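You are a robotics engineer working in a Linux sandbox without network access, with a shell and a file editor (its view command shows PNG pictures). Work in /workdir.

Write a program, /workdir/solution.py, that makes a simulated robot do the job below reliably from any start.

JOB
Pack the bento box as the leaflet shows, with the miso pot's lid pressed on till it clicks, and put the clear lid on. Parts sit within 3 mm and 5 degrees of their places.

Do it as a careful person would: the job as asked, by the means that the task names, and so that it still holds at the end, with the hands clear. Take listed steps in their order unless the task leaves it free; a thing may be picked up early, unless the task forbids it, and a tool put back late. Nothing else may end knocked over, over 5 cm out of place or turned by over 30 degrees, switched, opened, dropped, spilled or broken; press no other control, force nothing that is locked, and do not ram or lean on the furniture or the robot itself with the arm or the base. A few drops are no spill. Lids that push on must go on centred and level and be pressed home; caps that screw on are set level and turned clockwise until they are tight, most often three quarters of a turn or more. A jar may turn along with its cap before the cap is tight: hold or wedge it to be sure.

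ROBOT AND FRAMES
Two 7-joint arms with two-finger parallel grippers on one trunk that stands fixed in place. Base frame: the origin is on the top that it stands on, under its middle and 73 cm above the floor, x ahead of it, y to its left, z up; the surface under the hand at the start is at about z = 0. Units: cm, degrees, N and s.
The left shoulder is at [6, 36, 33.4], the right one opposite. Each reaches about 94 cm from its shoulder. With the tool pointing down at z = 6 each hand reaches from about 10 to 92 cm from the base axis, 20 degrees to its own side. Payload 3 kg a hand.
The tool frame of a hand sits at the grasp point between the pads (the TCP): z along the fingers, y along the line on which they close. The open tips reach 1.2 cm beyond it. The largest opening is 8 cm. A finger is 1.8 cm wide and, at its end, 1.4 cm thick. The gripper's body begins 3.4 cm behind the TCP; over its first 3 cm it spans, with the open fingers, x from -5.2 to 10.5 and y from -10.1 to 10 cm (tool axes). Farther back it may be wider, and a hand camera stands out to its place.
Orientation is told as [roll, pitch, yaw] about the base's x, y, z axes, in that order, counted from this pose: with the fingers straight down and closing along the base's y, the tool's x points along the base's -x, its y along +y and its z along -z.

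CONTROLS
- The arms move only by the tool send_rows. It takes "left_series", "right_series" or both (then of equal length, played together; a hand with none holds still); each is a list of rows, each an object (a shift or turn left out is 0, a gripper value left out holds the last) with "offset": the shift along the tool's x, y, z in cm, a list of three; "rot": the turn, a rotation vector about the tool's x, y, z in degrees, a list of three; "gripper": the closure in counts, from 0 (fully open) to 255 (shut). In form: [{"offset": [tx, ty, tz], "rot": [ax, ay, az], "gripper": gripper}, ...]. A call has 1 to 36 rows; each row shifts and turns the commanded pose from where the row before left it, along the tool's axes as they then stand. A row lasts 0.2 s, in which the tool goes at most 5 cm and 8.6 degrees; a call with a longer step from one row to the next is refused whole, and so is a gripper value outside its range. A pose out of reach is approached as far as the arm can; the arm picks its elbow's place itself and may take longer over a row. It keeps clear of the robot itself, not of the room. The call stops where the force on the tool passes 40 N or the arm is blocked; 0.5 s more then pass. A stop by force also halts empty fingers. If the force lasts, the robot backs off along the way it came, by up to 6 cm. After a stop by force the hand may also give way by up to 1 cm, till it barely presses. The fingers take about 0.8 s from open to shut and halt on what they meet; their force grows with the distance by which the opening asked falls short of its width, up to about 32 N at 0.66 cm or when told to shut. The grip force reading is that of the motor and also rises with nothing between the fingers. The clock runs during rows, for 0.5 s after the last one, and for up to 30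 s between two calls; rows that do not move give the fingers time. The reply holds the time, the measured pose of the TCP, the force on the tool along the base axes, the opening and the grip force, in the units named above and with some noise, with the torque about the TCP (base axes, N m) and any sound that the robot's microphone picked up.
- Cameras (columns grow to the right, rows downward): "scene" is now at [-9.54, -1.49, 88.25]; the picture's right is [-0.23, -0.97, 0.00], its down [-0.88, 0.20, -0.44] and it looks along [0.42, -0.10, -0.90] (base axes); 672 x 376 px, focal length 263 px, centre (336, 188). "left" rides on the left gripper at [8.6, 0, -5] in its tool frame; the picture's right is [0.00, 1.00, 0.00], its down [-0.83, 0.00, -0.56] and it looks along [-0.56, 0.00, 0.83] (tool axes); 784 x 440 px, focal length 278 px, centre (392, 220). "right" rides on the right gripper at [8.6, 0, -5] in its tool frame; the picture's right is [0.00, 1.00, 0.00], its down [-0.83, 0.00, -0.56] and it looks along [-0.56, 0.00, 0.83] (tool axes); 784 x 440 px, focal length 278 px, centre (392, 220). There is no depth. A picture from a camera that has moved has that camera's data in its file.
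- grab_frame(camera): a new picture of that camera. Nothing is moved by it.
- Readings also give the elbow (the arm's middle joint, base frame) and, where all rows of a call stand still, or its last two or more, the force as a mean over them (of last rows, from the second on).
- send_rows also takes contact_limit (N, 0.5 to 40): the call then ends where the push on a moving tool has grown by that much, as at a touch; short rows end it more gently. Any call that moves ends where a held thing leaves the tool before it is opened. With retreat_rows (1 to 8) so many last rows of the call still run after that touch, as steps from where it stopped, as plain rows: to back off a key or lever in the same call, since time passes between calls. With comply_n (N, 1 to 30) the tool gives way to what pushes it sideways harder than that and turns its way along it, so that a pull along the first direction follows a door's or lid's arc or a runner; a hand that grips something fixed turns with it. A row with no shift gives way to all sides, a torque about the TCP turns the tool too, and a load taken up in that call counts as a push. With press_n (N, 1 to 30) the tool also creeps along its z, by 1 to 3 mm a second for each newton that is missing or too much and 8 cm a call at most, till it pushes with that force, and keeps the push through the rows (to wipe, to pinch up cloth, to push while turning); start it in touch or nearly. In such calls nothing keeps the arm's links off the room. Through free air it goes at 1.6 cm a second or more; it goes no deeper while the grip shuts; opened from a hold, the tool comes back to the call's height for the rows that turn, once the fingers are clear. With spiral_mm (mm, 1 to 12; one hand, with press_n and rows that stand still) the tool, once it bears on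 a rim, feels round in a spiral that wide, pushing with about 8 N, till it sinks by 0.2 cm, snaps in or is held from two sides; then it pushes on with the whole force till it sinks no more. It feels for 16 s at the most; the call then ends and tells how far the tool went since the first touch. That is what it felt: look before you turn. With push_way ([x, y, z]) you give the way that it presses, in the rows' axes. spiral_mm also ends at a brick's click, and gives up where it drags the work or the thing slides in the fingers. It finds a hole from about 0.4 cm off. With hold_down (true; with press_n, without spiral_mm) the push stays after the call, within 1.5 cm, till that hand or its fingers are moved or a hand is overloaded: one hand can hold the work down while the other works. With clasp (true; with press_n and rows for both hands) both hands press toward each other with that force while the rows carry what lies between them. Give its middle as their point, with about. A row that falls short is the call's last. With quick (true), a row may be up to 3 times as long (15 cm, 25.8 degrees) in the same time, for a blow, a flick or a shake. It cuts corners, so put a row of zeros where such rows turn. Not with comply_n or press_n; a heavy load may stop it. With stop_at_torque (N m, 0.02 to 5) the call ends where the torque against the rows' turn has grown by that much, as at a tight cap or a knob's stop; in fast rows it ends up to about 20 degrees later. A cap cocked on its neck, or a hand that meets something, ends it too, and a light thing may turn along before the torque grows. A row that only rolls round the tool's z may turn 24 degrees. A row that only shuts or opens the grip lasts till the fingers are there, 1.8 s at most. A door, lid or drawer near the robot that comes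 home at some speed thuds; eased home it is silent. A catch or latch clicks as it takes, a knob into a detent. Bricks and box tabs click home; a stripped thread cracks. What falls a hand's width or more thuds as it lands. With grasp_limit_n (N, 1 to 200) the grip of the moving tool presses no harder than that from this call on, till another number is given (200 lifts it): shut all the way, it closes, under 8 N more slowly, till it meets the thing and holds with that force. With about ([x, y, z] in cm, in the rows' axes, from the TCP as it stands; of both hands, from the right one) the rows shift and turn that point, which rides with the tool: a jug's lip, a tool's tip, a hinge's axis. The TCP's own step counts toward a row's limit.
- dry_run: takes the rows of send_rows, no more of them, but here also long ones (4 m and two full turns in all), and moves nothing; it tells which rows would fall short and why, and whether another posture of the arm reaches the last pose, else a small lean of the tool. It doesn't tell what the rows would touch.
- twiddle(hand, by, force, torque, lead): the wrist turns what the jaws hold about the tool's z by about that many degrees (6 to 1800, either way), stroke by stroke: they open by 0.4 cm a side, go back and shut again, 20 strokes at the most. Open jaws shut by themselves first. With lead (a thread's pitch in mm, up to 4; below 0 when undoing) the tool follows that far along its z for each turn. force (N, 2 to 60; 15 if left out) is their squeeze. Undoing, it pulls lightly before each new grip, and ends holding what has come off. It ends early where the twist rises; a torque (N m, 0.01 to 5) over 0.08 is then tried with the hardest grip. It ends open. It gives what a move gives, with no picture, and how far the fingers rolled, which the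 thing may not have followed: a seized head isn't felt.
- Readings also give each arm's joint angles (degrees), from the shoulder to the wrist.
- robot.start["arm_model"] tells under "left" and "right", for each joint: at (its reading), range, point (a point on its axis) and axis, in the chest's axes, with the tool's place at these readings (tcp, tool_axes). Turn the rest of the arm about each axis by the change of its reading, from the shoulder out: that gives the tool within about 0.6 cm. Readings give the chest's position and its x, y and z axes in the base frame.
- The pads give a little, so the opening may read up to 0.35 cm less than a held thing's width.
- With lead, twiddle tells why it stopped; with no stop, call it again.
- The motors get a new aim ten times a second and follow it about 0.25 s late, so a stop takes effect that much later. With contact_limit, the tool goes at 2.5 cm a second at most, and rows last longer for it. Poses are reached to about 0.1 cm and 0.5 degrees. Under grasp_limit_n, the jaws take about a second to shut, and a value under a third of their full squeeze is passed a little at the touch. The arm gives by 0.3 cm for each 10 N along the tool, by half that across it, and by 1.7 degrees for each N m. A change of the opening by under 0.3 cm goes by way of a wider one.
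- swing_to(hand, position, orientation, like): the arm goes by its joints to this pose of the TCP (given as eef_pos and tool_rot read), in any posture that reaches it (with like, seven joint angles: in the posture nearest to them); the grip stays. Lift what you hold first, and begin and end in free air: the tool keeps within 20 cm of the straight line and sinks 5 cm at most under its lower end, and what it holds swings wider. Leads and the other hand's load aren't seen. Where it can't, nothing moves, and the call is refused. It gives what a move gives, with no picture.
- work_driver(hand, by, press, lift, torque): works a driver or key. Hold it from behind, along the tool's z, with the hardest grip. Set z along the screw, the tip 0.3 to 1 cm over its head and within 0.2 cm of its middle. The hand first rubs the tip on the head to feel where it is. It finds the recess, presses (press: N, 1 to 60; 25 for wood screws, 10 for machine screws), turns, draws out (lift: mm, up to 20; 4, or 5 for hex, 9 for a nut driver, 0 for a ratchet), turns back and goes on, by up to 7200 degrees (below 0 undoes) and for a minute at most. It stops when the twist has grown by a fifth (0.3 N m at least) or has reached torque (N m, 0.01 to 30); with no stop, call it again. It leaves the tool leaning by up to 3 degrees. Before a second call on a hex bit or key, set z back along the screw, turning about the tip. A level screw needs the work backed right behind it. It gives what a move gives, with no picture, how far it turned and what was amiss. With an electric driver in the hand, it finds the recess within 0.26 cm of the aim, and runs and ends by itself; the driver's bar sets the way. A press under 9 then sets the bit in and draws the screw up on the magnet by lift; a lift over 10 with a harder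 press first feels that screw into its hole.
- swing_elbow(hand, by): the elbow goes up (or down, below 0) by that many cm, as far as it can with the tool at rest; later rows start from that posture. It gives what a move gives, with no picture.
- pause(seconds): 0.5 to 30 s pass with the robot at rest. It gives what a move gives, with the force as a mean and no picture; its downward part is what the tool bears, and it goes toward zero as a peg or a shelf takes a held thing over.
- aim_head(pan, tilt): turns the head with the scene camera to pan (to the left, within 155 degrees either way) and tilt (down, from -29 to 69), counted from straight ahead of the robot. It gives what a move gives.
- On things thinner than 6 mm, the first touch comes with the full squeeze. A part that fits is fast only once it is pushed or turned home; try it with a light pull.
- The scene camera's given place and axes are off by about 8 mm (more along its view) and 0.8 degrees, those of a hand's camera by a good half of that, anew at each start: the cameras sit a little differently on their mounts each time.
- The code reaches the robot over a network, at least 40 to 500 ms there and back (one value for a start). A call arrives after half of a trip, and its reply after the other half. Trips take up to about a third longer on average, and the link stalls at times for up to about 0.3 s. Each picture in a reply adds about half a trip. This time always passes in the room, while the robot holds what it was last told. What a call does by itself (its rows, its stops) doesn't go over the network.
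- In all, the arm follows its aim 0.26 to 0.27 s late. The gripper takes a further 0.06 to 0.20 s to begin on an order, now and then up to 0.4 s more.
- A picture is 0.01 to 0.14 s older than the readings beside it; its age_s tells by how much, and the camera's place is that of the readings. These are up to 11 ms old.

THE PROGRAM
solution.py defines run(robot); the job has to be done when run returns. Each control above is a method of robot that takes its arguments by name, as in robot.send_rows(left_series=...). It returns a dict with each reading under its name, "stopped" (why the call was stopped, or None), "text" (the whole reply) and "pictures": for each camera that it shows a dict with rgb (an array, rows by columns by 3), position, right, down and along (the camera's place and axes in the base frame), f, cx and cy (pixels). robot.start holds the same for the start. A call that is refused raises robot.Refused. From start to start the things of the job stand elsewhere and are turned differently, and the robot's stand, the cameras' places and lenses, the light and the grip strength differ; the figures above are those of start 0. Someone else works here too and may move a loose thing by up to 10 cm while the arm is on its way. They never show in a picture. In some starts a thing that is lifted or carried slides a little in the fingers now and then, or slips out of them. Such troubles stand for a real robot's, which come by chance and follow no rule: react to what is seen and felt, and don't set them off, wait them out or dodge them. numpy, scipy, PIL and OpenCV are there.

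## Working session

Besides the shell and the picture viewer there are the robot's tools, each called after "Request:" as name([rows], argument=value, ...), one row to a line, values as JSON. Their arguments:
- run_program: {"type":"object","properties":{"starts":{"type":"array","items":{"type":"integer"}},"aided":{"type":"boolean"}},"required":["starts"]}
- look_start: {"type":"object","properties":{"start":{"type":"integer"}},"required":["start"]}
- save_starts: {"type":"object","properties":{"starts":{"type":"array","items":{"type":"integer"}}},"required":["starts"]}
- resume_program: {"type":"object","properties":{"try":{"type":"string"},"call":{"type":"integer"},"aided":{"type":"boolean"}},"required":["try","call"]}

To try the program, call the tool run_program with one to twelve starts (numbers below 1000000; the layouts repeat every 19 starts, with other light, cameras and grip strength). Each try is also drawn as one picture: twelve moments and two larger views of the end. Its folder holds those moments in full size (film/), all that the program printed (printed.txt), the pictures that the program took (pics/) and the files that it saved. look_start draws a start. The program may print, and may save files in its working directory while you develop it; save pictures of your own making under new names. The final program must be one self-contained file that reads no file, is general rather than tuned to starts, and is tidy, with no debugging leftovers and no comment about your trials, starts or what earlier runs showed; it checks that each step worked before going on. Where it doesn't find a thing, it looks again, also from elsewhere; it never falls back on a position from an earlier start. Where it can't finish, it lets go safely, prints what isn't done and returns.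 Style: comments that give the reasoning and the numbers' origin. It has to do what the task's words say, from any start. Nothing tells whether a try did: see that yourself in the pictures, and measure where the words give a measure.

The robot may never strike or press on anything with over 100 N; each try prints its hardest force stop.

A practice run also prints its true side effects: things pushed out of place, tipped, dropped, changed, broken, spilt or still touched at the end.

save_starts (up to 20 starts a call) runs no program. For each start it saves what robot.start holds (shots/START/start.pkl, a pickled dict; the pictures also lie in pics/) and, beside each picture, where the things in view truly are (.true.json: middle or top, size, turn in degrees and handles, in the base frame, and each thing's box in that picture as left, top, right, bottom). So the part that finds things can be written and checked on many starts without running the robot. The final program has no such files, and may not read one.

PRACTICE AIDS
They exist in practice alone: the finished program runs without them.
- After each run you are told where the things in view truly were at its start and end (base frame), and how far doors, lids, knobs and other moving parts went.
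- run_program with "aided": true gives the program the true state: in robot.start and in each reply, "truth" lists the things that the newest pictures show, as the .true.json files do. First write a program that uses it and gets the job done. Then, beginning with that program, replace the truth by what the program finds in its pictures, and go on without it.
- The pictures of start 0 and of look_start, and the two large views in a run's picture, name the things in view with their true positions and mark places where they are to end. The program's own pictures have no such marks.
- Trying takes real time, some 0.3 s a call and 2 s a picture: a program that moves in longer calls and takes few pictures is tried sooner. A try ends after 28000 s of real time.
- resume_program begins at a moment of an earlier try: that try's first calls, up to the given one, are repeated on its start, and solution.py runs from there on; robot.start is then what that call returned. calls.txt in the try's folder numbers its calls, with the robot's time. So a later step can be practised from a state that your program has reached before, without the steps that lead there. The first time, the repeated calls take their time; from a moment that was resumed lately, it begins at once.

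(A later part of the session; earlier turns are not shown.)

```bash
cd /workdir && sed -n 420,860p src/30_job.py
```

```text
        level = np.r_[middle_of(part, pose)[:2], 0, pose[3]]
        level[2] = self.foot_height(clues[0].view, part, level)
        (free, _), (score, refined) = refine(clues, part, pose, 0), refine(clues, part, level, [1, 1, 0, 0, 0, 1])
        if score < 0.85 * free and (tilt(pose) > 2 or abs(pose[2] - level[2]) > 0.6):
            return pose
        measured = [self.measure(clue.view, part, refined[:4]) for clue in clues]
        level, sureness = max(measured, key=lambda entry: entry[1])
        return level if sureness > SURE else pose

    def find(self, thing):
        """Looks for a thing that is not where it was: round that place, then all over."""
        part, thing.place = thing.part, None
        note('   FIND', part.name)  # DEV
        # The clear lid may lie on the box, and hide it.
        if part is not CLEAR_LID:
            self.locate_box()
        if thing.fallen and self.examine(thing, thing.middle):
            return
        for station in (None, *STATIONS):
            view = self.look_from(*station) if station else self.look_down_on(thing.middle, 27)
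            radius = 0.75 * view.position[2]
            sureness, pose = self.seek(view, thing, view.position, radius)
            if self.believable(sureness, pose) and not thing.fallen:
                thing.pose = pose
                note('   found', pose, sureness, DEV.error(part, pose))  # DEV
                return
            score, pose = best_pose(self.clues([view], thing), part, view.position, radius)
            note('   search', '%.2f' % score, middle_of(part, pose), DEV.lying(part, pose))  # DEV
            if score > FAINT.get(part, 0.55) and self.examine(thing, middle_of(part, pose)):
                return
        self.survey()

    def obstacles(self, but):
        return np.vstack([wall_points(BOX, self.box), wall_points(BOX, self.box, 0.4)]
                         + [wall_points(thing.part, thing.pose) for thing in self.things if thing is not but])

    def free_spots(self, thing):
        """Poses on the board or table with room all round, where both hands reach; the nearest first."""
        view = self.look_from(32, 18, 30, self.arm.sign * 45.0)
        xs, ys = np.arange(12, 48, 0.25), np.arange(-30, 40, 0.25)
        spots = []
        for paint, z in (('board', BOARD), ('table', 0.0)):
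            bare = cv2.blur(view.from_above(view.paint(paint) * view.clear, xs, ys, z), (3, 3)) > 0.5
            room = cv2.distanceTransform(np.pad(bare, 1).astype(np.uint8), cv2.DIST_L2, 5)[1:-1, 1:-1] * 0.25
            spots += [np.array([xs[i], ys[j], z, self.box[3]])
                      for i, j in np.argwhere(room[::6, ::6] > 3.6) * 6]
        return sorted(spots, key=lambda spot: apart(spot, thing.pose) + 30 * sum(
            max(0, 3 - arm.ease(np.r_[spot[:2], TRAVEL + 1, 90 * arm.sign, 0, 0])) for arm in self.arms.values()))


# ------------------------------------------------------------------ the job

class Packer(Table):

    def __init__(self, robot):
        super().__init__(robot)
        self.origin = None     # the grip by which the load was taken up
        self.capped = False    # whether the pot's lid has clicked
        self.corrections = 0   # how often a packed thing has been touched again
        self.shaken = False    # whether a mishap may have disturbed what is packed

    def grips(self, arm, thing, pitches, deepest):
        """Ways for this arm to grip a thing from above, clear of all else."""
        part, pose = thing.part, thing.pose
        obstacles = self.obstacles(thing)
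        tight = covers(BOX, self.box, pose)
        if part is CLEAR_LID:
            turns = {turn: (6.0, 1.2)[turn % 180 == 0] for turn in (0, 90, 180, 270)}
        elif part.period == 180:
            turns = {turn: part.size[turn % 180 == 0] for turn in (0, 90, 180, 270)}
        else:
            turns = {turn: part.size[1] for turn in range(0, 360, 15)}
        # In the box there may be room only for a shallower, narrower grip.
        sizes = [(bite, spare) for bite in np.arange(deepest, 0.24, -0.15)[:9 if tight else 1]
                 for spare in ((2.0,) if part is CLEAR_LID else (1.4, 0.8, 0.45))]
        for pitch, (turn, width) in product(pitches, turns.items()):
            for bite, spare in sizes if width < 7 else []:
                height = part.size[2] - bite + TIP * np.cos(np.radians(pitch))
                tool = np.r_[compose(pose, np.array([0, 0, height, turn])), pitch, 0]
                tool[:2] += heading(tool[3]) * 0.8 * np.sin(np.radians(pitch))
                tool[3] = arm.yaw_for(tool, tool[3])
                if min(arm.ease(tool), arm.ease(raised(tool, TRAVEL + 1)), arm.base_gap(tool) - 9.5) < 0:
                    break
                shifted = (tool + np.r_[shift * heading(tool[3] + 90), 0, 0, 0, 0]
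                           for shift in ((0, 0.1, -0.1, 0.2, -0.2) if tight else (0,)))
                tool = next((t for t in shifted if clearance(t, width + spare, obstacles) > 0.11), None)
                if tool is not None:
                    yield Grip(arm, tool, width, width + spare)
                    break

    def puts(self, grip, thing, goal):
        """Poses of the tool that set the thing at `goal`, the fingers closing across the box."""
        part, held = thing.part, relative(grip.tool[:4], thing.pose)
        if part.period == 0:
            yaws = [goal[3] + held[3], goal[3] + held[3] + 180]
        elif part is CLEAR_LID or part in DIVIDERS or abs(wrap(held[3], 180)) < 1:
            yaws = [goal[3], goal[3] + 180][:360 // part.period]
        else:
            yaws = []
        if part is OMELETTE and yaws:
            yaws = [thing.pose[3] + wrap(goal[3] - thing.pose[3], 180)]
        for yaw in yaws:
            tool = tool_to_put(np.append(goal[:3], yaw), held, grip.tool)
            tool[3] = grip.arm.yaw_for(tool, tool[3])
            yield tool

    def any_grips(self, arm, thing):
        """Ways for this arm to grip a thing however it lies.

        The hand can lean by -33 to 50 degrees, and roll by 23, before its body is as low as its tips.
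        """
        part, obstacles, ground = thing.part, self.obstacles(thing), surface(thing.part, thing.pose)[:, 2].min()
        angles, widths, points = zip(*holds(part))
        turns = (attitude(thing.pose) * Rotation.from_euler('ZXY', angles, degrees=True)).as_euler('ZYX', degrees=True)
        # How far the tips go past the point that they meet, and how much wider they are opened.
        sizes = list(product([depth for depth in (1.3, 0.9, 0.6, 0.35, 0.15) if depth < part.size[2] / 2 + 0.2],
                             (1.6, 1.0, 0.6)))
        for turn, width, point in zip(turns, widths, points):
            tool = np.r_[placed(thing.pose, point), turn]
            tool[3] = arm.yaw_for(tool, tool[3])
            if not (-34 < tool[4] < 51 and abs(tool[5]) < 23) or min(arm.ease(tool), arm.base_gap(tool) - 9.5) < 0:
                continue
            for depth, spare in sizes:
                deep, opening = np.r_[placed(tool, [0, 0, TIP - depth]), tool[3:]], width + spare
                if lowest_tip(deep, opening) > ground - 0.1 and all(
                        clearance(drawn_back(deep, by), opening, obstacles) > 0.11 for by in (0, 1.5, 3)):
                    flaw = 30 * (1.3 - depth) + 2 * abs(tool[5]) + 4 * abs(point[0])
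                    yield Grip(arm, deep, width, opening, flaw + RANDOM.uniform(0, 10))
                    break

    def resting_puts(self, grip, thing, spots):
        """(grip, put) for setting a thing down at each spot, square to the box and as upright as may be.

        Let go within 35 degrees of upright, it drops onto its foot; from upside down it takes two goes.
        """
        part, arm, obstacles = thing.part, grip.arm, self.obstacles(thing)
        held = relative(grip.tool, thing.pose)
        leaning = righting_lean(held)
        for spot, turn in product(spots, range(0, 360, 180 if part.large else 45)):
            askew = abs(wrap(turn, part.period)) if part.period else 0
            for share in (1, 0.9, 0.8, 0.5):
                put = leaning * share
                put[3] = arm.yaw_for(spot, spot[3] + turn - compose(put, held)[3])
                end = compose(put, held)
                lowest = min(surface(part, end)[:, 2].min(), lowest_tip(put, grip.opening))
                put[:3] = spot[:3] - np.append(middle_of(part, end)[:2], lowest)
                if clearance(put, grip.opening, obstacles) > 0.3:
                    flaw = 6 * max(tilt(end) - 12, 0) + 1.5 * askew + apart(spot, spots[0])
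                    yield grip._replace(flaw=grip.flaw + flaw), put
                    break

    def effort(self, grip, put):
        """How awkward a grip and its put are; infinite if out of reach."""
        arm, tool = grip.arm, grip.tool
        ease = min(arm.ease(pose) for pose in (tool, put, raised(put, max(put[2], TRAVEL + 1))))
        if ease < 0:
            return np.inf
        return (grip.flaw + 60 * (arm.side == 'left') + 2 * abs(tool[4]) - 30 * (grip.opening - grip.width)
                + 60 * max(0, 2 - ease) + 30 * max(0, 11.5 - arm.base_gap(tool))
                + 0.2 * abs(put[3] - tool[3]) + 0.2 * abs(put[3] - 90 * arm.sign))

    def choose(self, options):
        """The easiest of the (grip, put) options that the robot confirms to be in reach."""
        ranked = sorted(((self.effort(*option), k) for k, option in enumerate(options)))
        for cost, k in ranked[:20]:
            grip, put = options[k]
            if cost < np.inf:
                arm = grip.arm
                self.use(arm)
                if arm.can_follow(*arm.route(arm.aim, grip.tool), *arm.route(grip.tool, put)):
                    return grip, put
                note('   no', arm.side, grip.tool, put, arm.base_gap(grip.tool))  # DEV
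        return None

    def direct_ways(self, thing, goal):
        """Each (grip, put) that takes an upright thing straight to `goal`."""
        part = thing.part
        pitches = (0, 15, 25, 33, 40) if part is CLEAR_LID else (0,)
        # The fingers don't fit into a cup, and a fall of over 2 mm rolls the lumpy meatball
        # over. So it is held as high as will do: 1.2 mm higher, it would work its way out.
        bite = 1.24 if part is MEATBALL and not thing.fallen else part.bite
        return ((grip, put) for arm in self.arms.values() for grip in self.grips(arm, thing, pitches, bite)
                for put in self.puts(grip, thing, goal))

    def fetching_ways(self, thing, goal):
        """Each grip's best (grip, put) to a free spot from which there is a direct way to `goal`."""
        part, ways = thing.part, []
        if part is CLEAR_LID:
            spots = [] if thing.home is None else [thing.home]
        else:
            spots = list(islice((spot for spot in self.free_spots(thing)[::4] if any(
                self.effort(*way) < np.inf for way in self.direct_ways(Thing(part, spot), goal))), 8))

        def promise(grip):
            held = relative(grip.tool, thing.pose)
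            return self.effort(grip, grip.tool) + 6 * max(tilt(compose(righting_lean(held), held)) - 12, 0)
        for arm in self.arms.values():
            grips = (self.any_grips(arm, thing) if thing.tumbled
                     else self.grips(arm, thing, (0, -10, -18, -25, -31, 15, 30, 40), part.bite))
            for grip in sorted(grips, key=promise)[:14]:
                ways += sorted(self.resting_puts(grip, thing, spots), key=lambda way: self.effort(*way))[:1]
        return ways

    def hover(self, tool, grip):
        if self.arm.travel(raised(tool, max(tool[2] + HOVER, 7.2)), opening=grip.opening):
            return True
        self.arm.lift_elbow(0)
        return False

    def sight(self, thing, grip):
        """Brings the hand over a thing. Gives the grip's pose, or None if the thing has moved."""
        part, planned = thing.part, thing.pose.copy()
        # A long thing, or one in the box, shows well only from above; the close
        # look then just has to tell that nothing has moved since.
        large, boxed = part.large, covers(BOX, self.box, planned)
        seen = True
        if part in DIVIDERS:
            seen = self.see_divider(thing)
        elif large:
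            seen = self.see(self.look_from(*planned[:2], 24, wrap(planned[3] + 90, 180)), thing)
        elif boxed:
            seen = self.inspect(thing)
        if seen and apart(thing.pose, planned) < 1.0:
            if not self.hover(tool_to_put(thing.pose, relative(grip.tool[:4], planned), grip.tool), grip):
                return None
            view = self.look()
            if not boxed and (large or not self.see(view, thing)):
                # A look too slanting to measure by may still show the outline where it was.
                pose, agreement = fit(view, part, thing.pose, reach=0.3)
                note('   hover', relative(thing.pose, pose), agreement)  # DEV
                aside = abs(relative(thing.pose, pose)[1]) if large else apart(thing.pose, pose)
                seen = agreement > 0.25 and aside < 0.35
        if not seen:
            self.find(thing)
        elif apart(thing.pose, planned) < 1.0 and abs(thing.pose[3] - planned[3]) < 10:
            return tool_to_put(thing.pose, relative(grip.tool[:4], planned), grip.tool)
        return None

    def close_on(self, thing, grip, tool, above):
        """Comes down from `above` and shuts the fingers. Tells whether they hold the thing."""
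        arm, part = self.arm, thing.part
        if abs(arm.opening - grip.opening) > 0.12:
            arm.open_to(grip.opening)
        # A tumbled thing is known less well, and the tips may meet the ground first.
        slack = 0.35 * thing.tumbled
        if (arm.feel_to(above) and arm.trim(above, 0.05 if covers(BOX, self.box, tool) else 0.12)
                and any(arm.feel_to(tool) or arm.at[2] < tool[2] + 0.2 + slack for _ in range(2))):
            arm.trim(tool, 0.15, 0.05 if part is MEATBALL else 0.12)
            arm.shut(part.force)
            note('   shut', arm.at - tool, arm.opening)  # DEV
            # The pads give, so the opening reads up to 0.35 less than the width.
            arm.holding = max(grip.width - 0.5 - slack, 0.15) < arm.opening < grip.width + 0.25 + slack
        self.origin = grip._replace(tool=arm.at.copy())
        if not arm.holding:
            note('   MISSED', arm.at - tool, arm.opening, DEV.mark(self, 'missed'))  # DEV
            arm.open_to(grip.opening)
            arm.rise()
            self.find(thing)
        return arm.holding

    def take(self, thing, grip):
        """Grips a thing. Gives its pose in the tool's frame, or None if it has to be planned anew."""
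        arm, part = self.arm, thing.part
        if thing.tumbled:
            above = drawn_back(grip.tool, 3.0)
            taken = self.hover(above - [0, 0, 2, 0, 0, 0], grip) and self.close_on(thing, grip, grip.tool, above)
            return relative(arm.at, thing.pose) if taken else None
        tool = self.sight(thing, grip)
        if tool is None:
            return None
        # In the box the fingers first have to pass between wall and divider.
        above = RIM + TIP + 0.2 if covers(BOX, self.box, tool) else thing.pose[2] + part.size[2] + TIP + 0.5
        if not self.close_on(thing, grip, tool, raised(tool, above)):
            return None
        # The fingers have centred and squared it; along them it is where it was seen.
        held = relative(arm.at[:4], thing.pose)
        held[1] = 0
        if part.period == 180:
            held[3] -= wrap(held[3], 90)
        if part is CLEAR_LID:
            self.draw_out(thing)
            self.origin.tool[:2] = arm.at[:2]
        thing.pose = compose(self.origin.tool[:4], held)
        thing.home = thing.pose.copy()
        return held

    def draw_out(self, thing):
        """An arm's base bulges to 10 cm from its axis, and would catch the edge of what lies under it."""
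        arm, edge = self.arm, wall_points(thing.part, thing.pose)[:, :2]
        away = min((point - shoulder[:2] for point in edge for shoulder in SHOULDERS.values()), key=np.linalg.norm)
        if np.linalg.norm(away) < 10.7:
            shift = heading(bearing(away)) * 10.7 - away
            arm.move(raised(arm.aim, arm.aim[2] + 0.3), arm.aim + np.r_[shift, 0.3, 0, 0, 0], step=0.4)

    def hangs_level(self, held):
        """Whether the clear lid is seen to hang level. Sets its height and turn in `held` to those seen."""
        tool = self.arm.at[:4]
        pose, agreement = fit(self.look(), CLEAR_LID, compose(tool, held), (0, 1, 2, 3), 0.5, strict=False)
        note('   hangs', relative(tool, pose) - held, agreement, DEV.slide(self.arm, CLEAR_LID, held))  # DEV
        if agreement > 0.3:
            held[2:] = relative(tool, pose)[2:]
        return agreement > 0.3

    def lift(self, height):
        """Raises the load gently and straight up, so that it doesn't swing in the light grip."""
        arm = self.arm
        return arm.move(raised(arm.aim, height), step=0.5) and arm.holding

    def carry(self, part, held, place, put):
        """Carries the load over its place in the box, wherever that is by then.

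        Gives the tool's pose that sets it down, or None if it did not get there.
        """
        arm = self.arm
        height = RIM + (4.0 if part is CLEAR_LID else 1.3) - held[2]
        if not self.lift(height) or part is CLEAR_LID and not self.hangs_level(held):
            return None
        for fresh in (False, True):
            tool = tool_to_put(compose(self.box, place), held, put)
            if not (arm.travel(raised(tool, height), height, step=1.5) and arm.holding):
                return None
            if part is CLEAR_LID:
                # The box can't be measured through it.
                return tool_to_put(compose(self.box, place), held, put) if self.hangs_level(held) else None
            if fresh or self.box_still(self.look()):
                note('   carried', arm.opening, None if fresh else DEV.slide(arm, part, held))  # DEV
                return tool
            self.locate_box()

    def bring(self, thing, place):
        """One attempt to bring a thing to its place in the box. Tells whether it was put there."""
        part, goal = thing.part, compose(self.box, place)
        if thing.tumbled and part in DIVIDERS:
            held, put = self.rescue(thing, goal)
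        else:
            choice = None if thing.tumbled else self.choose(list(self.direct_ways(thing, goal)))
            if not choice:
                note('BRING', part.name, thing.pose, self.arm.side, 'fetch')  # DEV
                self.fetch(thing, goal)
                return False
            grip, put = choice
            note('BRING', part.name, thing.pose, grip.arm.side, grip.tool, '%.2f' % grip.opening, 'put', put)  # DEV
            held = self.take(thing, grip)
        if held is None:
            return False
        arm = self.arm
        # The plan has settled which way round the thing goes in.
        turn = put[3] + held[3] - goal[3]
        place = place + [0, 0, 0, turn - (wrap(turn, part.period) if part.period else 0)]
        # It stays level if the hand keeps the pitch at which it really gripped.
        put[4] = arm.at[4]
        # A divider that doesn't go in may have slid along the fingers.
        for slide in (0, 0.4, -0.4, 0) if part in DIVIDERS else (0,) if part is CLEAR_LID else (0, 0):
            tool = self.carry(part, held + [slide, 0, 0, 0], place, put)
            if tool is not None and self.put_in(part, tool):
                thing.pose = compose(self.box, place)
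                return True
            if tool is None or not arm.holding:
                break
            note('   BLOCKED', arm.at - tool, DEV.mark(self, 'blocked'))  # DEV
            arm.move(raised(arm.aim, tool[2] - place[2] + RIM + 1.5), step=2.0)
            if part is not CLEAR_LID:
                self.locate_box()
        self.recover(thing)
        return False

    def recover(self, thing):
        """After a carry that failed: puts the load back if it is still held, and finds out where it is."""
        arm, self.shaken = self.arm, True
        if arm.holding:
            self.put_back()
        else:
            note('   LOST', arm.at, arm.opening, DEV.mark(self, 'lost'))  # DEV
            thing.pose, thing.fallen = np.r_[arm.at[:2], 0, 0], True
            arm.rise()
        if thing.fallen:
            self.find(thing)
        else:
            self.locate_box()

    def fetch(self, thing, goal):
        """Brings a thing that has tumbled, or that no upright hand gets, to where it can be taken as usual."""
        choice = self.choose(self.fetching_ways(thing, goal))
        if not choice:
            self.drag_free(thing)
            return
        (grip, put), arm, height = choice, self.arm, 13 if thing.part.large else TRAVEL + 1
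        end = compose(put, relative(grip.tool, thing.pose))
        note('RIGHTING', arm.side, grip.tool, '%.2f' % grip.opening, 'put', put, 'end tilt %.0f' % tilt(end))  # DEV
        if self.take(thing, grip) is None:
            return
        if not (self.lift(max(height, arm.aim[2] + 3)) and arm.travel(raised(put, height), step=1.5)
                and self.set_down(put, 0)):
            self.recover(thing)
        elif thing.tumbled:
            thing.pose = end
            self.find(thing)
        else:
            thing.pose = end[:4]

    def drag_free(self, thing):
        """Presses on the top of a thing that is hemmed in, and slides it to where it has more room."""
        body, obstacles, middle = surface(thing.part, thing.pose), self.obstacles(thing), thing.middle
        shift = min(2.0 * heading(np.arange(0, 360, 20)).T,
                    key=lambda shift: np.exp(-cdist(body[:, :2] + shift, obstacles[:, :2]).min(1)).sum())
        top = body[np.hypot(*(body - middle)[:, :2].T) < 2.6, 2].max()
        turn = max((0, 45, -45, 90), key=lambda turn: clearance(
            np.r_[middle[:2], top + TIP, self.box[3] + turn, 0, 0], 0, obstacles))
        note('   DRAG', thing.part.name, middle, shift, turn)  # DEV
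        self.slide(middle, top, np.append(shift, 0), 0, turn, depth=1.2)
        self.shaken |= covers(BOX, self.box, middle)
        self.find(thing)

    def rescue(self, thing, goal):
        """Gets a fallen divider into the usual grip. Gives its pose in the tool's frame and the put, or two Nones.

        One that lies flat can only be gripped across its width, so the other hand takes it over.
        """
        part, options = thing.part, []
        for arm in self.arms.values():
            for grip in self.any_grips(arm, thing):
                held = relative(grip.tool, thing.pose)
                if tilt(held) < 45:
                    options += [(grip, put) for put in self.slot_puts(arm, held[:4], goal)]
                else:
                    options += [(grip, self.meeting(arm, part, held))]
        choice = self.choose(options)
        if not choice:
            self.drag_free(thing)
            return None, None
        grip, put = choice
        note('BRING', part.name, thing.pose, grip.arm.side, grip.tool, '%.2f' % grip.opening, 'put', put, 'rescue')  # DEV
        standing = tilt(relative(grip.tool, thing.pose)) < 45
        if not standing:
            # The other hand will need its camera set.
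            self.use(self.other)
            self.use(grip.arm)
        held, arm = self.take(thing, grip), self.arm
        if held is None:
            return None, None
        # The fingers have centred and squared it.
```

```bash
cd /workdir && sed -n 860,1264p src/30_job.py
```

```text
        # The fingers have centred and squared it.
        held[3:] -= wrap(held[3:], 90)
        held[1] -= middle_of(part, held)[1]
        if self.lift(max(14, arm.aim[2] + 5)):
            if standing and arm.move(arm.aim * [1, 1, 1, 1, 0, 0]) and arm.holding:
                return held[:4], put
            held = None if standing else self.hand_over(part, held, put)
            if held is not None:
                return held, max(self.slot_puts(self.arm, held, goal), key=self.arm.ease)
        self.recover(thing)
        return None, None

    @staticmethod
    def slot_puts(arm, held, goal):
        for turn in (0, 180):
            put = tool_to_put(goal + [0, 0, 0, turn], held, np.zeros(6))
            put[3] = arm.yaw_for(put, put[3])
            yield put

    @staticmethod
    def meeting(arm, part, held):
        """The tool's pose that holds a divider out with its top edge towards the other arm; each hand rolls half way."""
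        roll = arm.sign * tilt(held) / 2
        tool = max((np.r_[0, 0, 0, 0, 0, roll], np.r_[0, 0, 0, 180 * arm.sign, 0, -roll]),
                   key=lambda tool: arm.sign * frame(compose(tool, held))[1, 2])
        tool[:3] = MEETING - middle_of(part, compose(tool, held))
        return tool

    def hand_over(self, part, held, meeting):
        """Passes a divider to the other hand. Gives its pose in that hand's frame, or None."""
        giver, taker = self.arm, self.other
        # It is turned only there, where its ends are clear of the leaflet.
        if not (giver.move(np.r_[meeting[:3], giver.aim[3:]], meeting, step=1.5) and giver.trim(meeting)
                and giver.holding):
            return None
        divider, behind = compose(giver.at, held), part.size[2] - part.bite + TIP
        tool = min((compose(divider, np.array([0, 0, behind, turn])) for turn in (0, 180)), key=lambda tool: abs(tool[3]))
        if (taker.move(drawn_back(tool, 12), drawn_back(tool, 3), opening=2.4) and taker.trim(drawn_back(tool, 3))
                and taker.feel_to(tool) and taker.trim(tool)):
            taker.shut(part.force)
            taker.holding = 0.15 < taker.opening < 0.65
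        note('   HAND OVER', taker.at - tool, taker.opening, taker.force, giver.at - meeting)  # DEV
        held = relative(taker.at, divider)
        leaver = giver if taker.holding else taker
        leaver.open_to(leaver.opening + 1.6)
        leaver.move(drawn_back(leaver.aim, 8), step=1.5)
        leaver.park()
        if leaver is taker:
            return None
        self.arm = taker
        self.origin = Grip(taker, np.r_[self.origin.tool[:2], behind, taker.yaw_for(self.origin.tool, self.origin.tool[3]), 0, 0], 0, 0)
        if not (taker.move(taker.aim * [1, 1, 1, 1, 0, 0]) and taker.holding):
            return None
        return np.array([held[0], 0, held[2], held[3] - wrap(held[3], 180)])

    def put_in(self, part, tool):
        """Lowers the load into its place and lets go. Keeps hold of it if it is blocked."""
        if part in DIVIDERS:
            return self.slot_in(part, tool)
        if part is POT_LID and not self.capped:
            return self.cap(tool)
        if part is CLEAR_LID:
            return self.cover(tool)
        if part in BALLS:
            # The tips have to stay clear of the cup's rim, or they would drag it as they open.
            return self.set_down(tool, max(CUP_RIM + TIP + 0.07 - tool[2], 0), level=0.05)
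        return self.set_down(tool, part.drop)

    def release(self, by=None):
        """Opens no wider than there is room for in the box, and lifts the hand clear."""
        arm = self.arm
        arm.open_to(arm.opening + (by or (0.44 if arm.opening > 4 else 0.8)))
        arm.rise()

    def set_down(self, tool, drop, level=0.12):
        arm = self.arm
        low, near = raised(tool, tool[2] + drop), raised(tool, tool[2] + drop + 0.4)
        if arm.feel_to(near) and arm.trim(near, 0.1) and arm.feel_to(low, step=0.25):
            arm.trim(low, 0.06, level)
        note('   down', arm.at - tool)  # DEV
        # A thing that has slid down in the fingers lands early; what
        # else it could come down on is at least 2 cm higher.
        if not arm.holding or arm.at[2] > near[2] + 0.4:
            return False
        self.release()
        return True

    def put_back(self):
        """Sets the load down where it was taken from."""
        arm, tool = self.arm, self.origin.tool
        note('   PUT BACK')  # DEV
        arm.travel(raised(tool, TRAVEL + 1), step=3.0)
        arm.feel_to(raised(tool, tool[2] + 3))
        arm.trim(raised(tool, tool[2] + 3))
        arm.feel_to(tool)
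        self.release()

    def press(self, spot, top, force):
        """Presses on a top with the shut finger tips. Gives how much too high they found it."""
        arm = self.arm
        # A leaning hand touches with the lower edge of its tips, which are 1.8 wide.
        tip = tool_axes(*arm.aim[3:]) @ [-0.9 * np.clip(arm.aim[4] / 10, -1, 1), 0, TIP]
        tool = np.r_[np.append(spot[:2], top) - tip, arm.aim[3:]]
        arm.move(raised(tool, arm.aim[2]), opening=0)
        arm.shut(200)
        arm.feel_to(raised(tool, tool[2] - 0.6), 3, 0.3)
        arm.feel_to(raised(tool, tool[2] - 1.6), force, 0.2)
        excess = arm.at[2] - tool[2]
        note('   pressed', excess)  # DEV
        arm.rise()
        return excess

    def slot_in(self, part, tool):
        """A divider has only 1 mm of play at each end, so it goes in one end first.

        That end is dipped below the rim and slid against the wall, which nudges the light
        box along; the other end then has all the play. The gap between the ribs is felt for.
        """
        arm = self.arm
        along, across = (np.append(heading(tool[3] + turn), 0) for turn in (0, 90))
        corner = np.append(self.box[:2], FLOOR) + part.size[0] / 2 * along

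        def pose(slide, height, tilt=0.0, aside=0.0):
            tilted = swung(tool, corner, tilt * across)
            tilted[:3] += slide * along + aside * across + [0, 0, height - FLOOR]
            return tilted

        def reach(goal):
            # A push of over 3 N on an end would turn the divider in the fingers.
            free = arm.feel_to(goal, 2.2, 0.3) or arm.feel_to(goal, 2.2, 0.3)
            note('   slot', free, (arm.at - goal)[:3] @ np.array([along, across, [0, 0, 1]]).T, '%.2f' % (arm.at - goal)[3])  # DEV
            return arm.holding and abs(arm.at[2] - goal[2]) < 0.25
        above, dipped = pose(-0.27, RIM + 0.9, 4), RIM - 0.4
        if not (reach(above) and arm.trim(above, 0.05) and reach(pose(-0.27, dipped, 4))
                and reach(pose(0.22, dipped, 4)) and reach(pose(0.22, dipped))):
            return False
        # The short one is held right above the long one, which the finger tips must not reach.
        lowest = FLOOR if part is LONG_DIVIDER else FLOOR + part.bite + 0.15
        for aside in (0, 0.1, -0.1, 0.2, -0.2):
            note('   aside', aside)  # DEV
            if aside:
                reach(pose(0.14, dipped + 0.1, 0, aside))
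                arm.trim(pose(0.14, dipped + 0.1, 0, aside), 0.05)
            if reach(pose(0.14, lowest + 0.7, 0, aside)):
                arm.feel_to(pose(0.14, lowest, 0, aside), 2.2, 0.3)
                self.release()
                if self.press(arm.at, FLOOR + part.size[2], 6) > 0.3:
                    raise Trouble(f'the {part.name} has jammed')
                return True
        return False

    def cap(self, tool):
        """Presses the pot's lid on, and keeps hold of it till it has clicked.

        It drops over the neck within 1 mm, and under 12 N mostly draws the light pot in from 3 mm.
        """
        arm, pot = self.arm, self.seat(POT_LID)
        clicks, height = arm.clicks, arm.aim[2]
        for radius, turn in ((0, 0), *product((0.15, 0.3), (0, 180, 90, 270))):
            # The pot shows just below the lid; a try that failed may have moved it.
            seen, agreement = fit(self.look(load=1.5), POT, pot.pose, (0, 1))
            note('   pot', seen - pot.pose, agreement, DEV.error(POT, seen))  # DEV
            if agreement > 0.6:
                tool[:2] += seen[:2] - pot.pose[:2]
                pot.pose = seen
            above = tool + np.r_[radius * heading(tool[3] + turn), 1.3, 0, 0, 0]
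            if not (arm.feel_to(above) and arm.trim(above, 0.05) and arm.holding):
                return False
            arm.feel_to(raised(above, tool[2] - 0.3), 2, 0.15)
            note('   lid touch', radius, turn, arm.at - tool, arm.clicks)  # DEV
            arm.feel_to(raised(above, tool[2] - 1.0), 12 + 20 * radius, 0.15)
            if arm.clicks > clicks:
                self.capped = True
                self.release()
                return True
            arm.move(raised(arm.aim, height), step=1.0)
        return False

    def cover(self, tool):
        """The clear lid has about 1 mm of play each way, so it goes on one corner first.

        That corner is hooked over the box's from outside and drawn in, which squares the
        light box in it; the other two sides then have all the play as they come down.
        """
        arm = self.arm
        along, across = (np.append(heading(self.box[3] + turn), 0) for turn in (0, 90))
        corner = placed(self.box, [-12.3, 9.3, COVERED])

        def pose(out, height, end=0.0, side=0.0):
            """`end` and `side` are tilts; 2.5 and 3.2 degrees lift the far skirts by 1 cm."""
            tilted = swung(tool, corner, -end * across - side * along)
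            tilted[:3] += out * (across - along) + [0, 0, height - COVERED]
            return tilted
        above = pose(0.45, RIM + 0.6, 2.5, 3.2)
        if not (arm.feel_to(above) and arm.trim(above, 0.08)):
            return False
        # It keeps drawing as it levels out, or the joints' slip of 1 mm would use up the play.
        for stage in ((0.45, RIM - 0.5, 2.5, 3.2), (-0.3, RIM - 0.5, 2.5, 3.2), (-0.42, RIM - 0.5, 2.5),
                      (-0.54, RIM - 0.5), (-0.58, COVERED + 0.2), (-0.5, COVERED - 0.1)):
            free = arm.feel_to(pose(*stage), 5, 0.15)
            note('   cover', stage, free, arm.at - pose(*stage), arm.force)  # DEV
            if not arm.holding or arm.at[2] > pose(*stage)[2] + 0.3:
                return False
        home = arm.at.copy()
        self.release(2.0)
        # With one side still on the rim, the handle would stand 0.5 higher.
        excess = self.press(self.box[:2] + home[:2] - tool[:2], COVERED + CLEAR_LID.size[2], 12)
        if excess > 0.25:
            arm.move(raised(home, arm.aim[2]), opening=self.origin.opening)
            arm.feel_to(raised(home, home[2] + excess))
            arm.shut(CLEAR_LID.force)
            arm.holding = arm.opening > 0.5
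        return abs(excess) <= 0.25

    def reach_in(self, spot, level, opening, turn=0.0):
        """Brings the finger tips to just above `level` over a spot.

        They close across the box, turned by `turn`. Gives the pose that
        has them at that level, or None if they did not get there.
        """
        def pose(arm):
            yaw = arm.yaw_for(spot, self.box[3] + 90 + 90 * arm.sign) + turn
            return np.r_[spot[:2], level + TIP, yaw, 0, 0]
        self.use(min(self.arms.values(),
                     key=lambda arm: (arm.ease(raised(pose(arm), TRAVEL)) < 0, arm is not self.arm)))
        self.corrections += 1
        arm, tool = self.arm, pose(self.arm)
        near = raised(tool, tool[2] + 0.45)
        if arm.travel(raised(tool, max(TRAVEL, near[2] + 1)), opening=opening) and arm.feel_to(near) and arm.trim(near, 0.08):
            return tool
        return None

    def slide(self, spot, top, shift, opening, turn, depth=0.45):
        """Presses on a top with the finger tips and drags it by `shift` (x, y, turn). Tells whether they found it."""
        tool, arm = self.reach_in(spot, top, opening, turn), self.arm
        touched = tool is not None and not arm.feel_to(raised(tool, tool[2] - depth), 2, 0.15)
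        if touched:
            arm.drag(np.r_[shift[:2], 0, shift[2], 0, 0], 3)
        else:  # DEV
            note('   NO NUDGE', arm.at)  # DEV
        arm.rise()
        return touched

    def nudge(self, thing, place):
        """Sets right a thing that is a little off by sliding it.

        There is hardly room to grip it again, and the pads hold better than the lacquer does.
        """
        part, goal = thing.part, compose(self.box, place)
        turn = wrap(goal[3] - thing.pose[3], part.period) if part.period else 0.0
        note('   NUDGE', part.name, relative(self.box, goal)[:2] - relative(self.box, thing.pose)[:2], '%.1f' % turn)  # DEV
        # A cup is pressed on both sides of its rim.
        if self.slide(thing.pose, place[2] + part.size[2], np.append(goal[:2] - thing.pose[:2], turn),
                      3.9 if part in CUPS else 0, -turn / 2):
            thing.pose = np.r_[goal[:3], thing.pose[3] + turn]

    def shift_ball(self, thing, goal, turn):
        """A ball only rocks when its top is dragged, so it is pinched just above its cup's rim.

        That is above its middle, where more than 3 N would squeeze it out of the fingers.
        """
        note('   PINCH', thing.part.name, relative(self.box, goal)[:2] - relative(self.box, thing.pose)[:2], turn)  # DEV
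        tool, arm = self.reach_in(thing.pose, CUP_RIM + 0.07, 3.9, turn), self.arm
        if tool is not None:
            arm.feel_to(tool, 2, 0.15)
            arm.trim(tool, 0.12, 0.05)
            arm.shut(2.5)
            # The fingers have centred it; along them it is where it was seen.
            along = heading(arm.at[3])
            first = arm.opening  # DEV
            end = np.r_[goal[:2] - along * ((thing.pose[:2] - arm.at[:2]) @ along), arm.at[2:]]
            # It is lifted, or it would take its cup along.
            aim, height = arm.aim + end - arm.at, arm.aim[2] + 0.35
            arm.move(raised(arm.aim, height), raised(aim, height), raised(aim, height), aim, step=0.15, contact_limit=2)
            arm.trim(end, 0.1)
            note('   pinched', first, arm.opening, arm.at - end)  # DEV
            arm.open_to(3.9)
            thing.pose = np.append(goal[:2], thing.pose[2:])
        arm.rise()

    def offset(self, thing, place):
        """How far (cm, degrees) a thing is known to be from a place in the box."""
        offset, period = relative(self.box, thing.pose) - place, thing.part.period
        return np.hypot(*offset[:2]), abs(wrap(offset[3], period)) if period else 0.0

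    def within_nudge(self, thing, place):
        part = thing.part
        if thing.tumbled or part in (*DIVIDERS, CLEAR_LID, POT) or part is POT_LID and not self.capped:
            return False
        shift, turn = self.offset(thing, place)
        return shift < 1.5 and abs(thing.pose[2] - place[2]) < 0.3 and (turn < 30 or part is SUSHI)

    def settle(self, thing, place, demand=0.6):
        """Nudges a thing till it is seen within the share `demand` of 3 mm and 5 degrees of its place."""
        part = thing.part
        # Ribs hold the dividers and the rim holds the clear lid; touch has shown them to be home.
        if part in DIVIDERS or part is CLEAR_LID:
            self.locate_box() if part in DIVIDERS else self.look_down_on(self.box, 28, CAMERA_DOWN)  # DEV
            note('RESULT', part.name, 'true', DEV.result(part, thing.pose, place, self.box))  # DEV
            return True
        # The pictures are good to 0.5 mm and a nudge to 1 mm; the demand eases with each try.
        for attempt, share in enumerate(np.linspace(max(demand, 0.72 * (part in BALLS)), 0.9, 8)):
            if not self.inspect(thing):
                self.find(thing)
                return False
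            shift, turn = self.offset(thing, place)
            note('RESULT', part.name, (relative(self.box, thing.pose) - place)[:2], '%.2f %.1f' % (shift, turn), 'true', DEV.result(part, thing.pose, place, self.box))  # DEV
            if not (self.within_nudge(thing, place) or part is POT):
                return False
            if part in BALLS:
                if self.settle_ball(thing, place, 0.3 * share, attempt):
                    return True
            elif part is POT:
                # The fingers keep off the open pot: it is set right by its lid.
                return shift < 0.7
            elif max(shift / 0.3, turn / 5) < share:
                return True
            else:
                self.nudge(thing, place)
        return False

    def settle_ball(self, ball, place, limit, attempt):
        """Tells whether a ball and its cup are within `limit` of their place and of each other.

        If not, the ball is set into the cup's middle, or the cup is nudged with the ball in it.
        """
        cup = self.seat(ball.part)
        between = relative(self.box, ball.pose) - relative(self.box, cup.pose)
        note('RESULT', cup.part.name, (relative(self.box, cup.pose) - place)[:2], 'd', between[:2], 'true', DEV.result(cup.part, cup.pose, cup.place, self.box))  # DEV
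        # The meatball may keep rolling onto another of its lumps; the two then share what is left.
        if apart(ball.pose, cup.pose) > (limit if attempt < 4 else 1.6 * limit):
            self.shift_ball(ball, cup.pose, (0, 25, -25)[attempt % 3])
        elif max(self.offset(each, place)[0] for each in (ball, cup)) > limit:
            self.nudge(cup, cup.place - between * [0.5, 0.5, 0, 0])
            ball.pose = compose(self.box, place + between * [0.5, 0.5, 0, 0])
        else:
            return True
        return False

    def pack_one(self, part, place):
        for attempt in range(12):
            self.arm.lift_elbow()
            thing = min((thing for thing in self.things if thing.part is part and thing.place is None),
                        key=lambda thing: apart(thing.pose, compose(self.box, place)))
            if self.shaken and not (thing.tumbled or covers(BOX, self.box, thing.pose)):
                self.review()
            aim = place
            if part in BALLS or part is POT_LID and not self.capped:
                # It goes to where its seat really is, which a try that failed may have moved.
                if attempt:
                    self.inspect(self.seat(part))
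                aim = np.r_[relative(self.box, self.seat(part).pose)[:2], place[2:]]
            if (self.within_nudge(thing, place) or self.bring(thing, aim)) and self.settle(thing, place):
                thing.place = place
                return
        raise Trouble(f'the {part.name} could not be packed')

    def review(self):
        """Looks the packed food over, till none of it has had to be touched."""
        self.shaken = False
        for demand in (0.68, 0.76, 0.84, 0.9):
            note('REVIEW')  # DEV
            before = self.corrections
            # A filled cup is looked at with its ball, the capped pot by its lid.
            filled = [seat for top, (seat, _) in SEATS.items() if self.packed(top)]
            for thing in [thing for thing in self.things
                          if thing.place is not None and thing.part not in (*DIVIDERS, *filled)]:
                place = thing.place
                if not self.settle(thing, place, demand):
                    thing.place = None
                    self.corrections += 1
                    self.pack_one(thing.part, place)
            if self.corrections == before:
                break
        self.locate_box()

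    def pack(self):
        self.use(self.arms['right'])
        self.find_box()
        self.calibrate()
        self.find_leaflet()
        self.survey()
        for part, place in LEAFLET:
            if part is CLEAR_LID:
                self.review()
            self.pack_one(part, np.array(place, float))

    def withdraw(self):
        if self.arm.holding:
            self.put_back()
        self.arm.park()


def run(robot):
    robot = DEV.wrap(robot)  # DEV
    packer = Packer(robot)
    try:
        packer.pack()
    except (Trouble, robot.Refused) as trouble:
        steps = [part.name for part, _ in LEAFLET]
        for thing in packer.things:
            if thing.place is not None:
                steps.remove(thing.part.name)
        print(f'Stopped: {trouble}. Not done: {", ".join(steps)}.')
    packer.withdraw()
```

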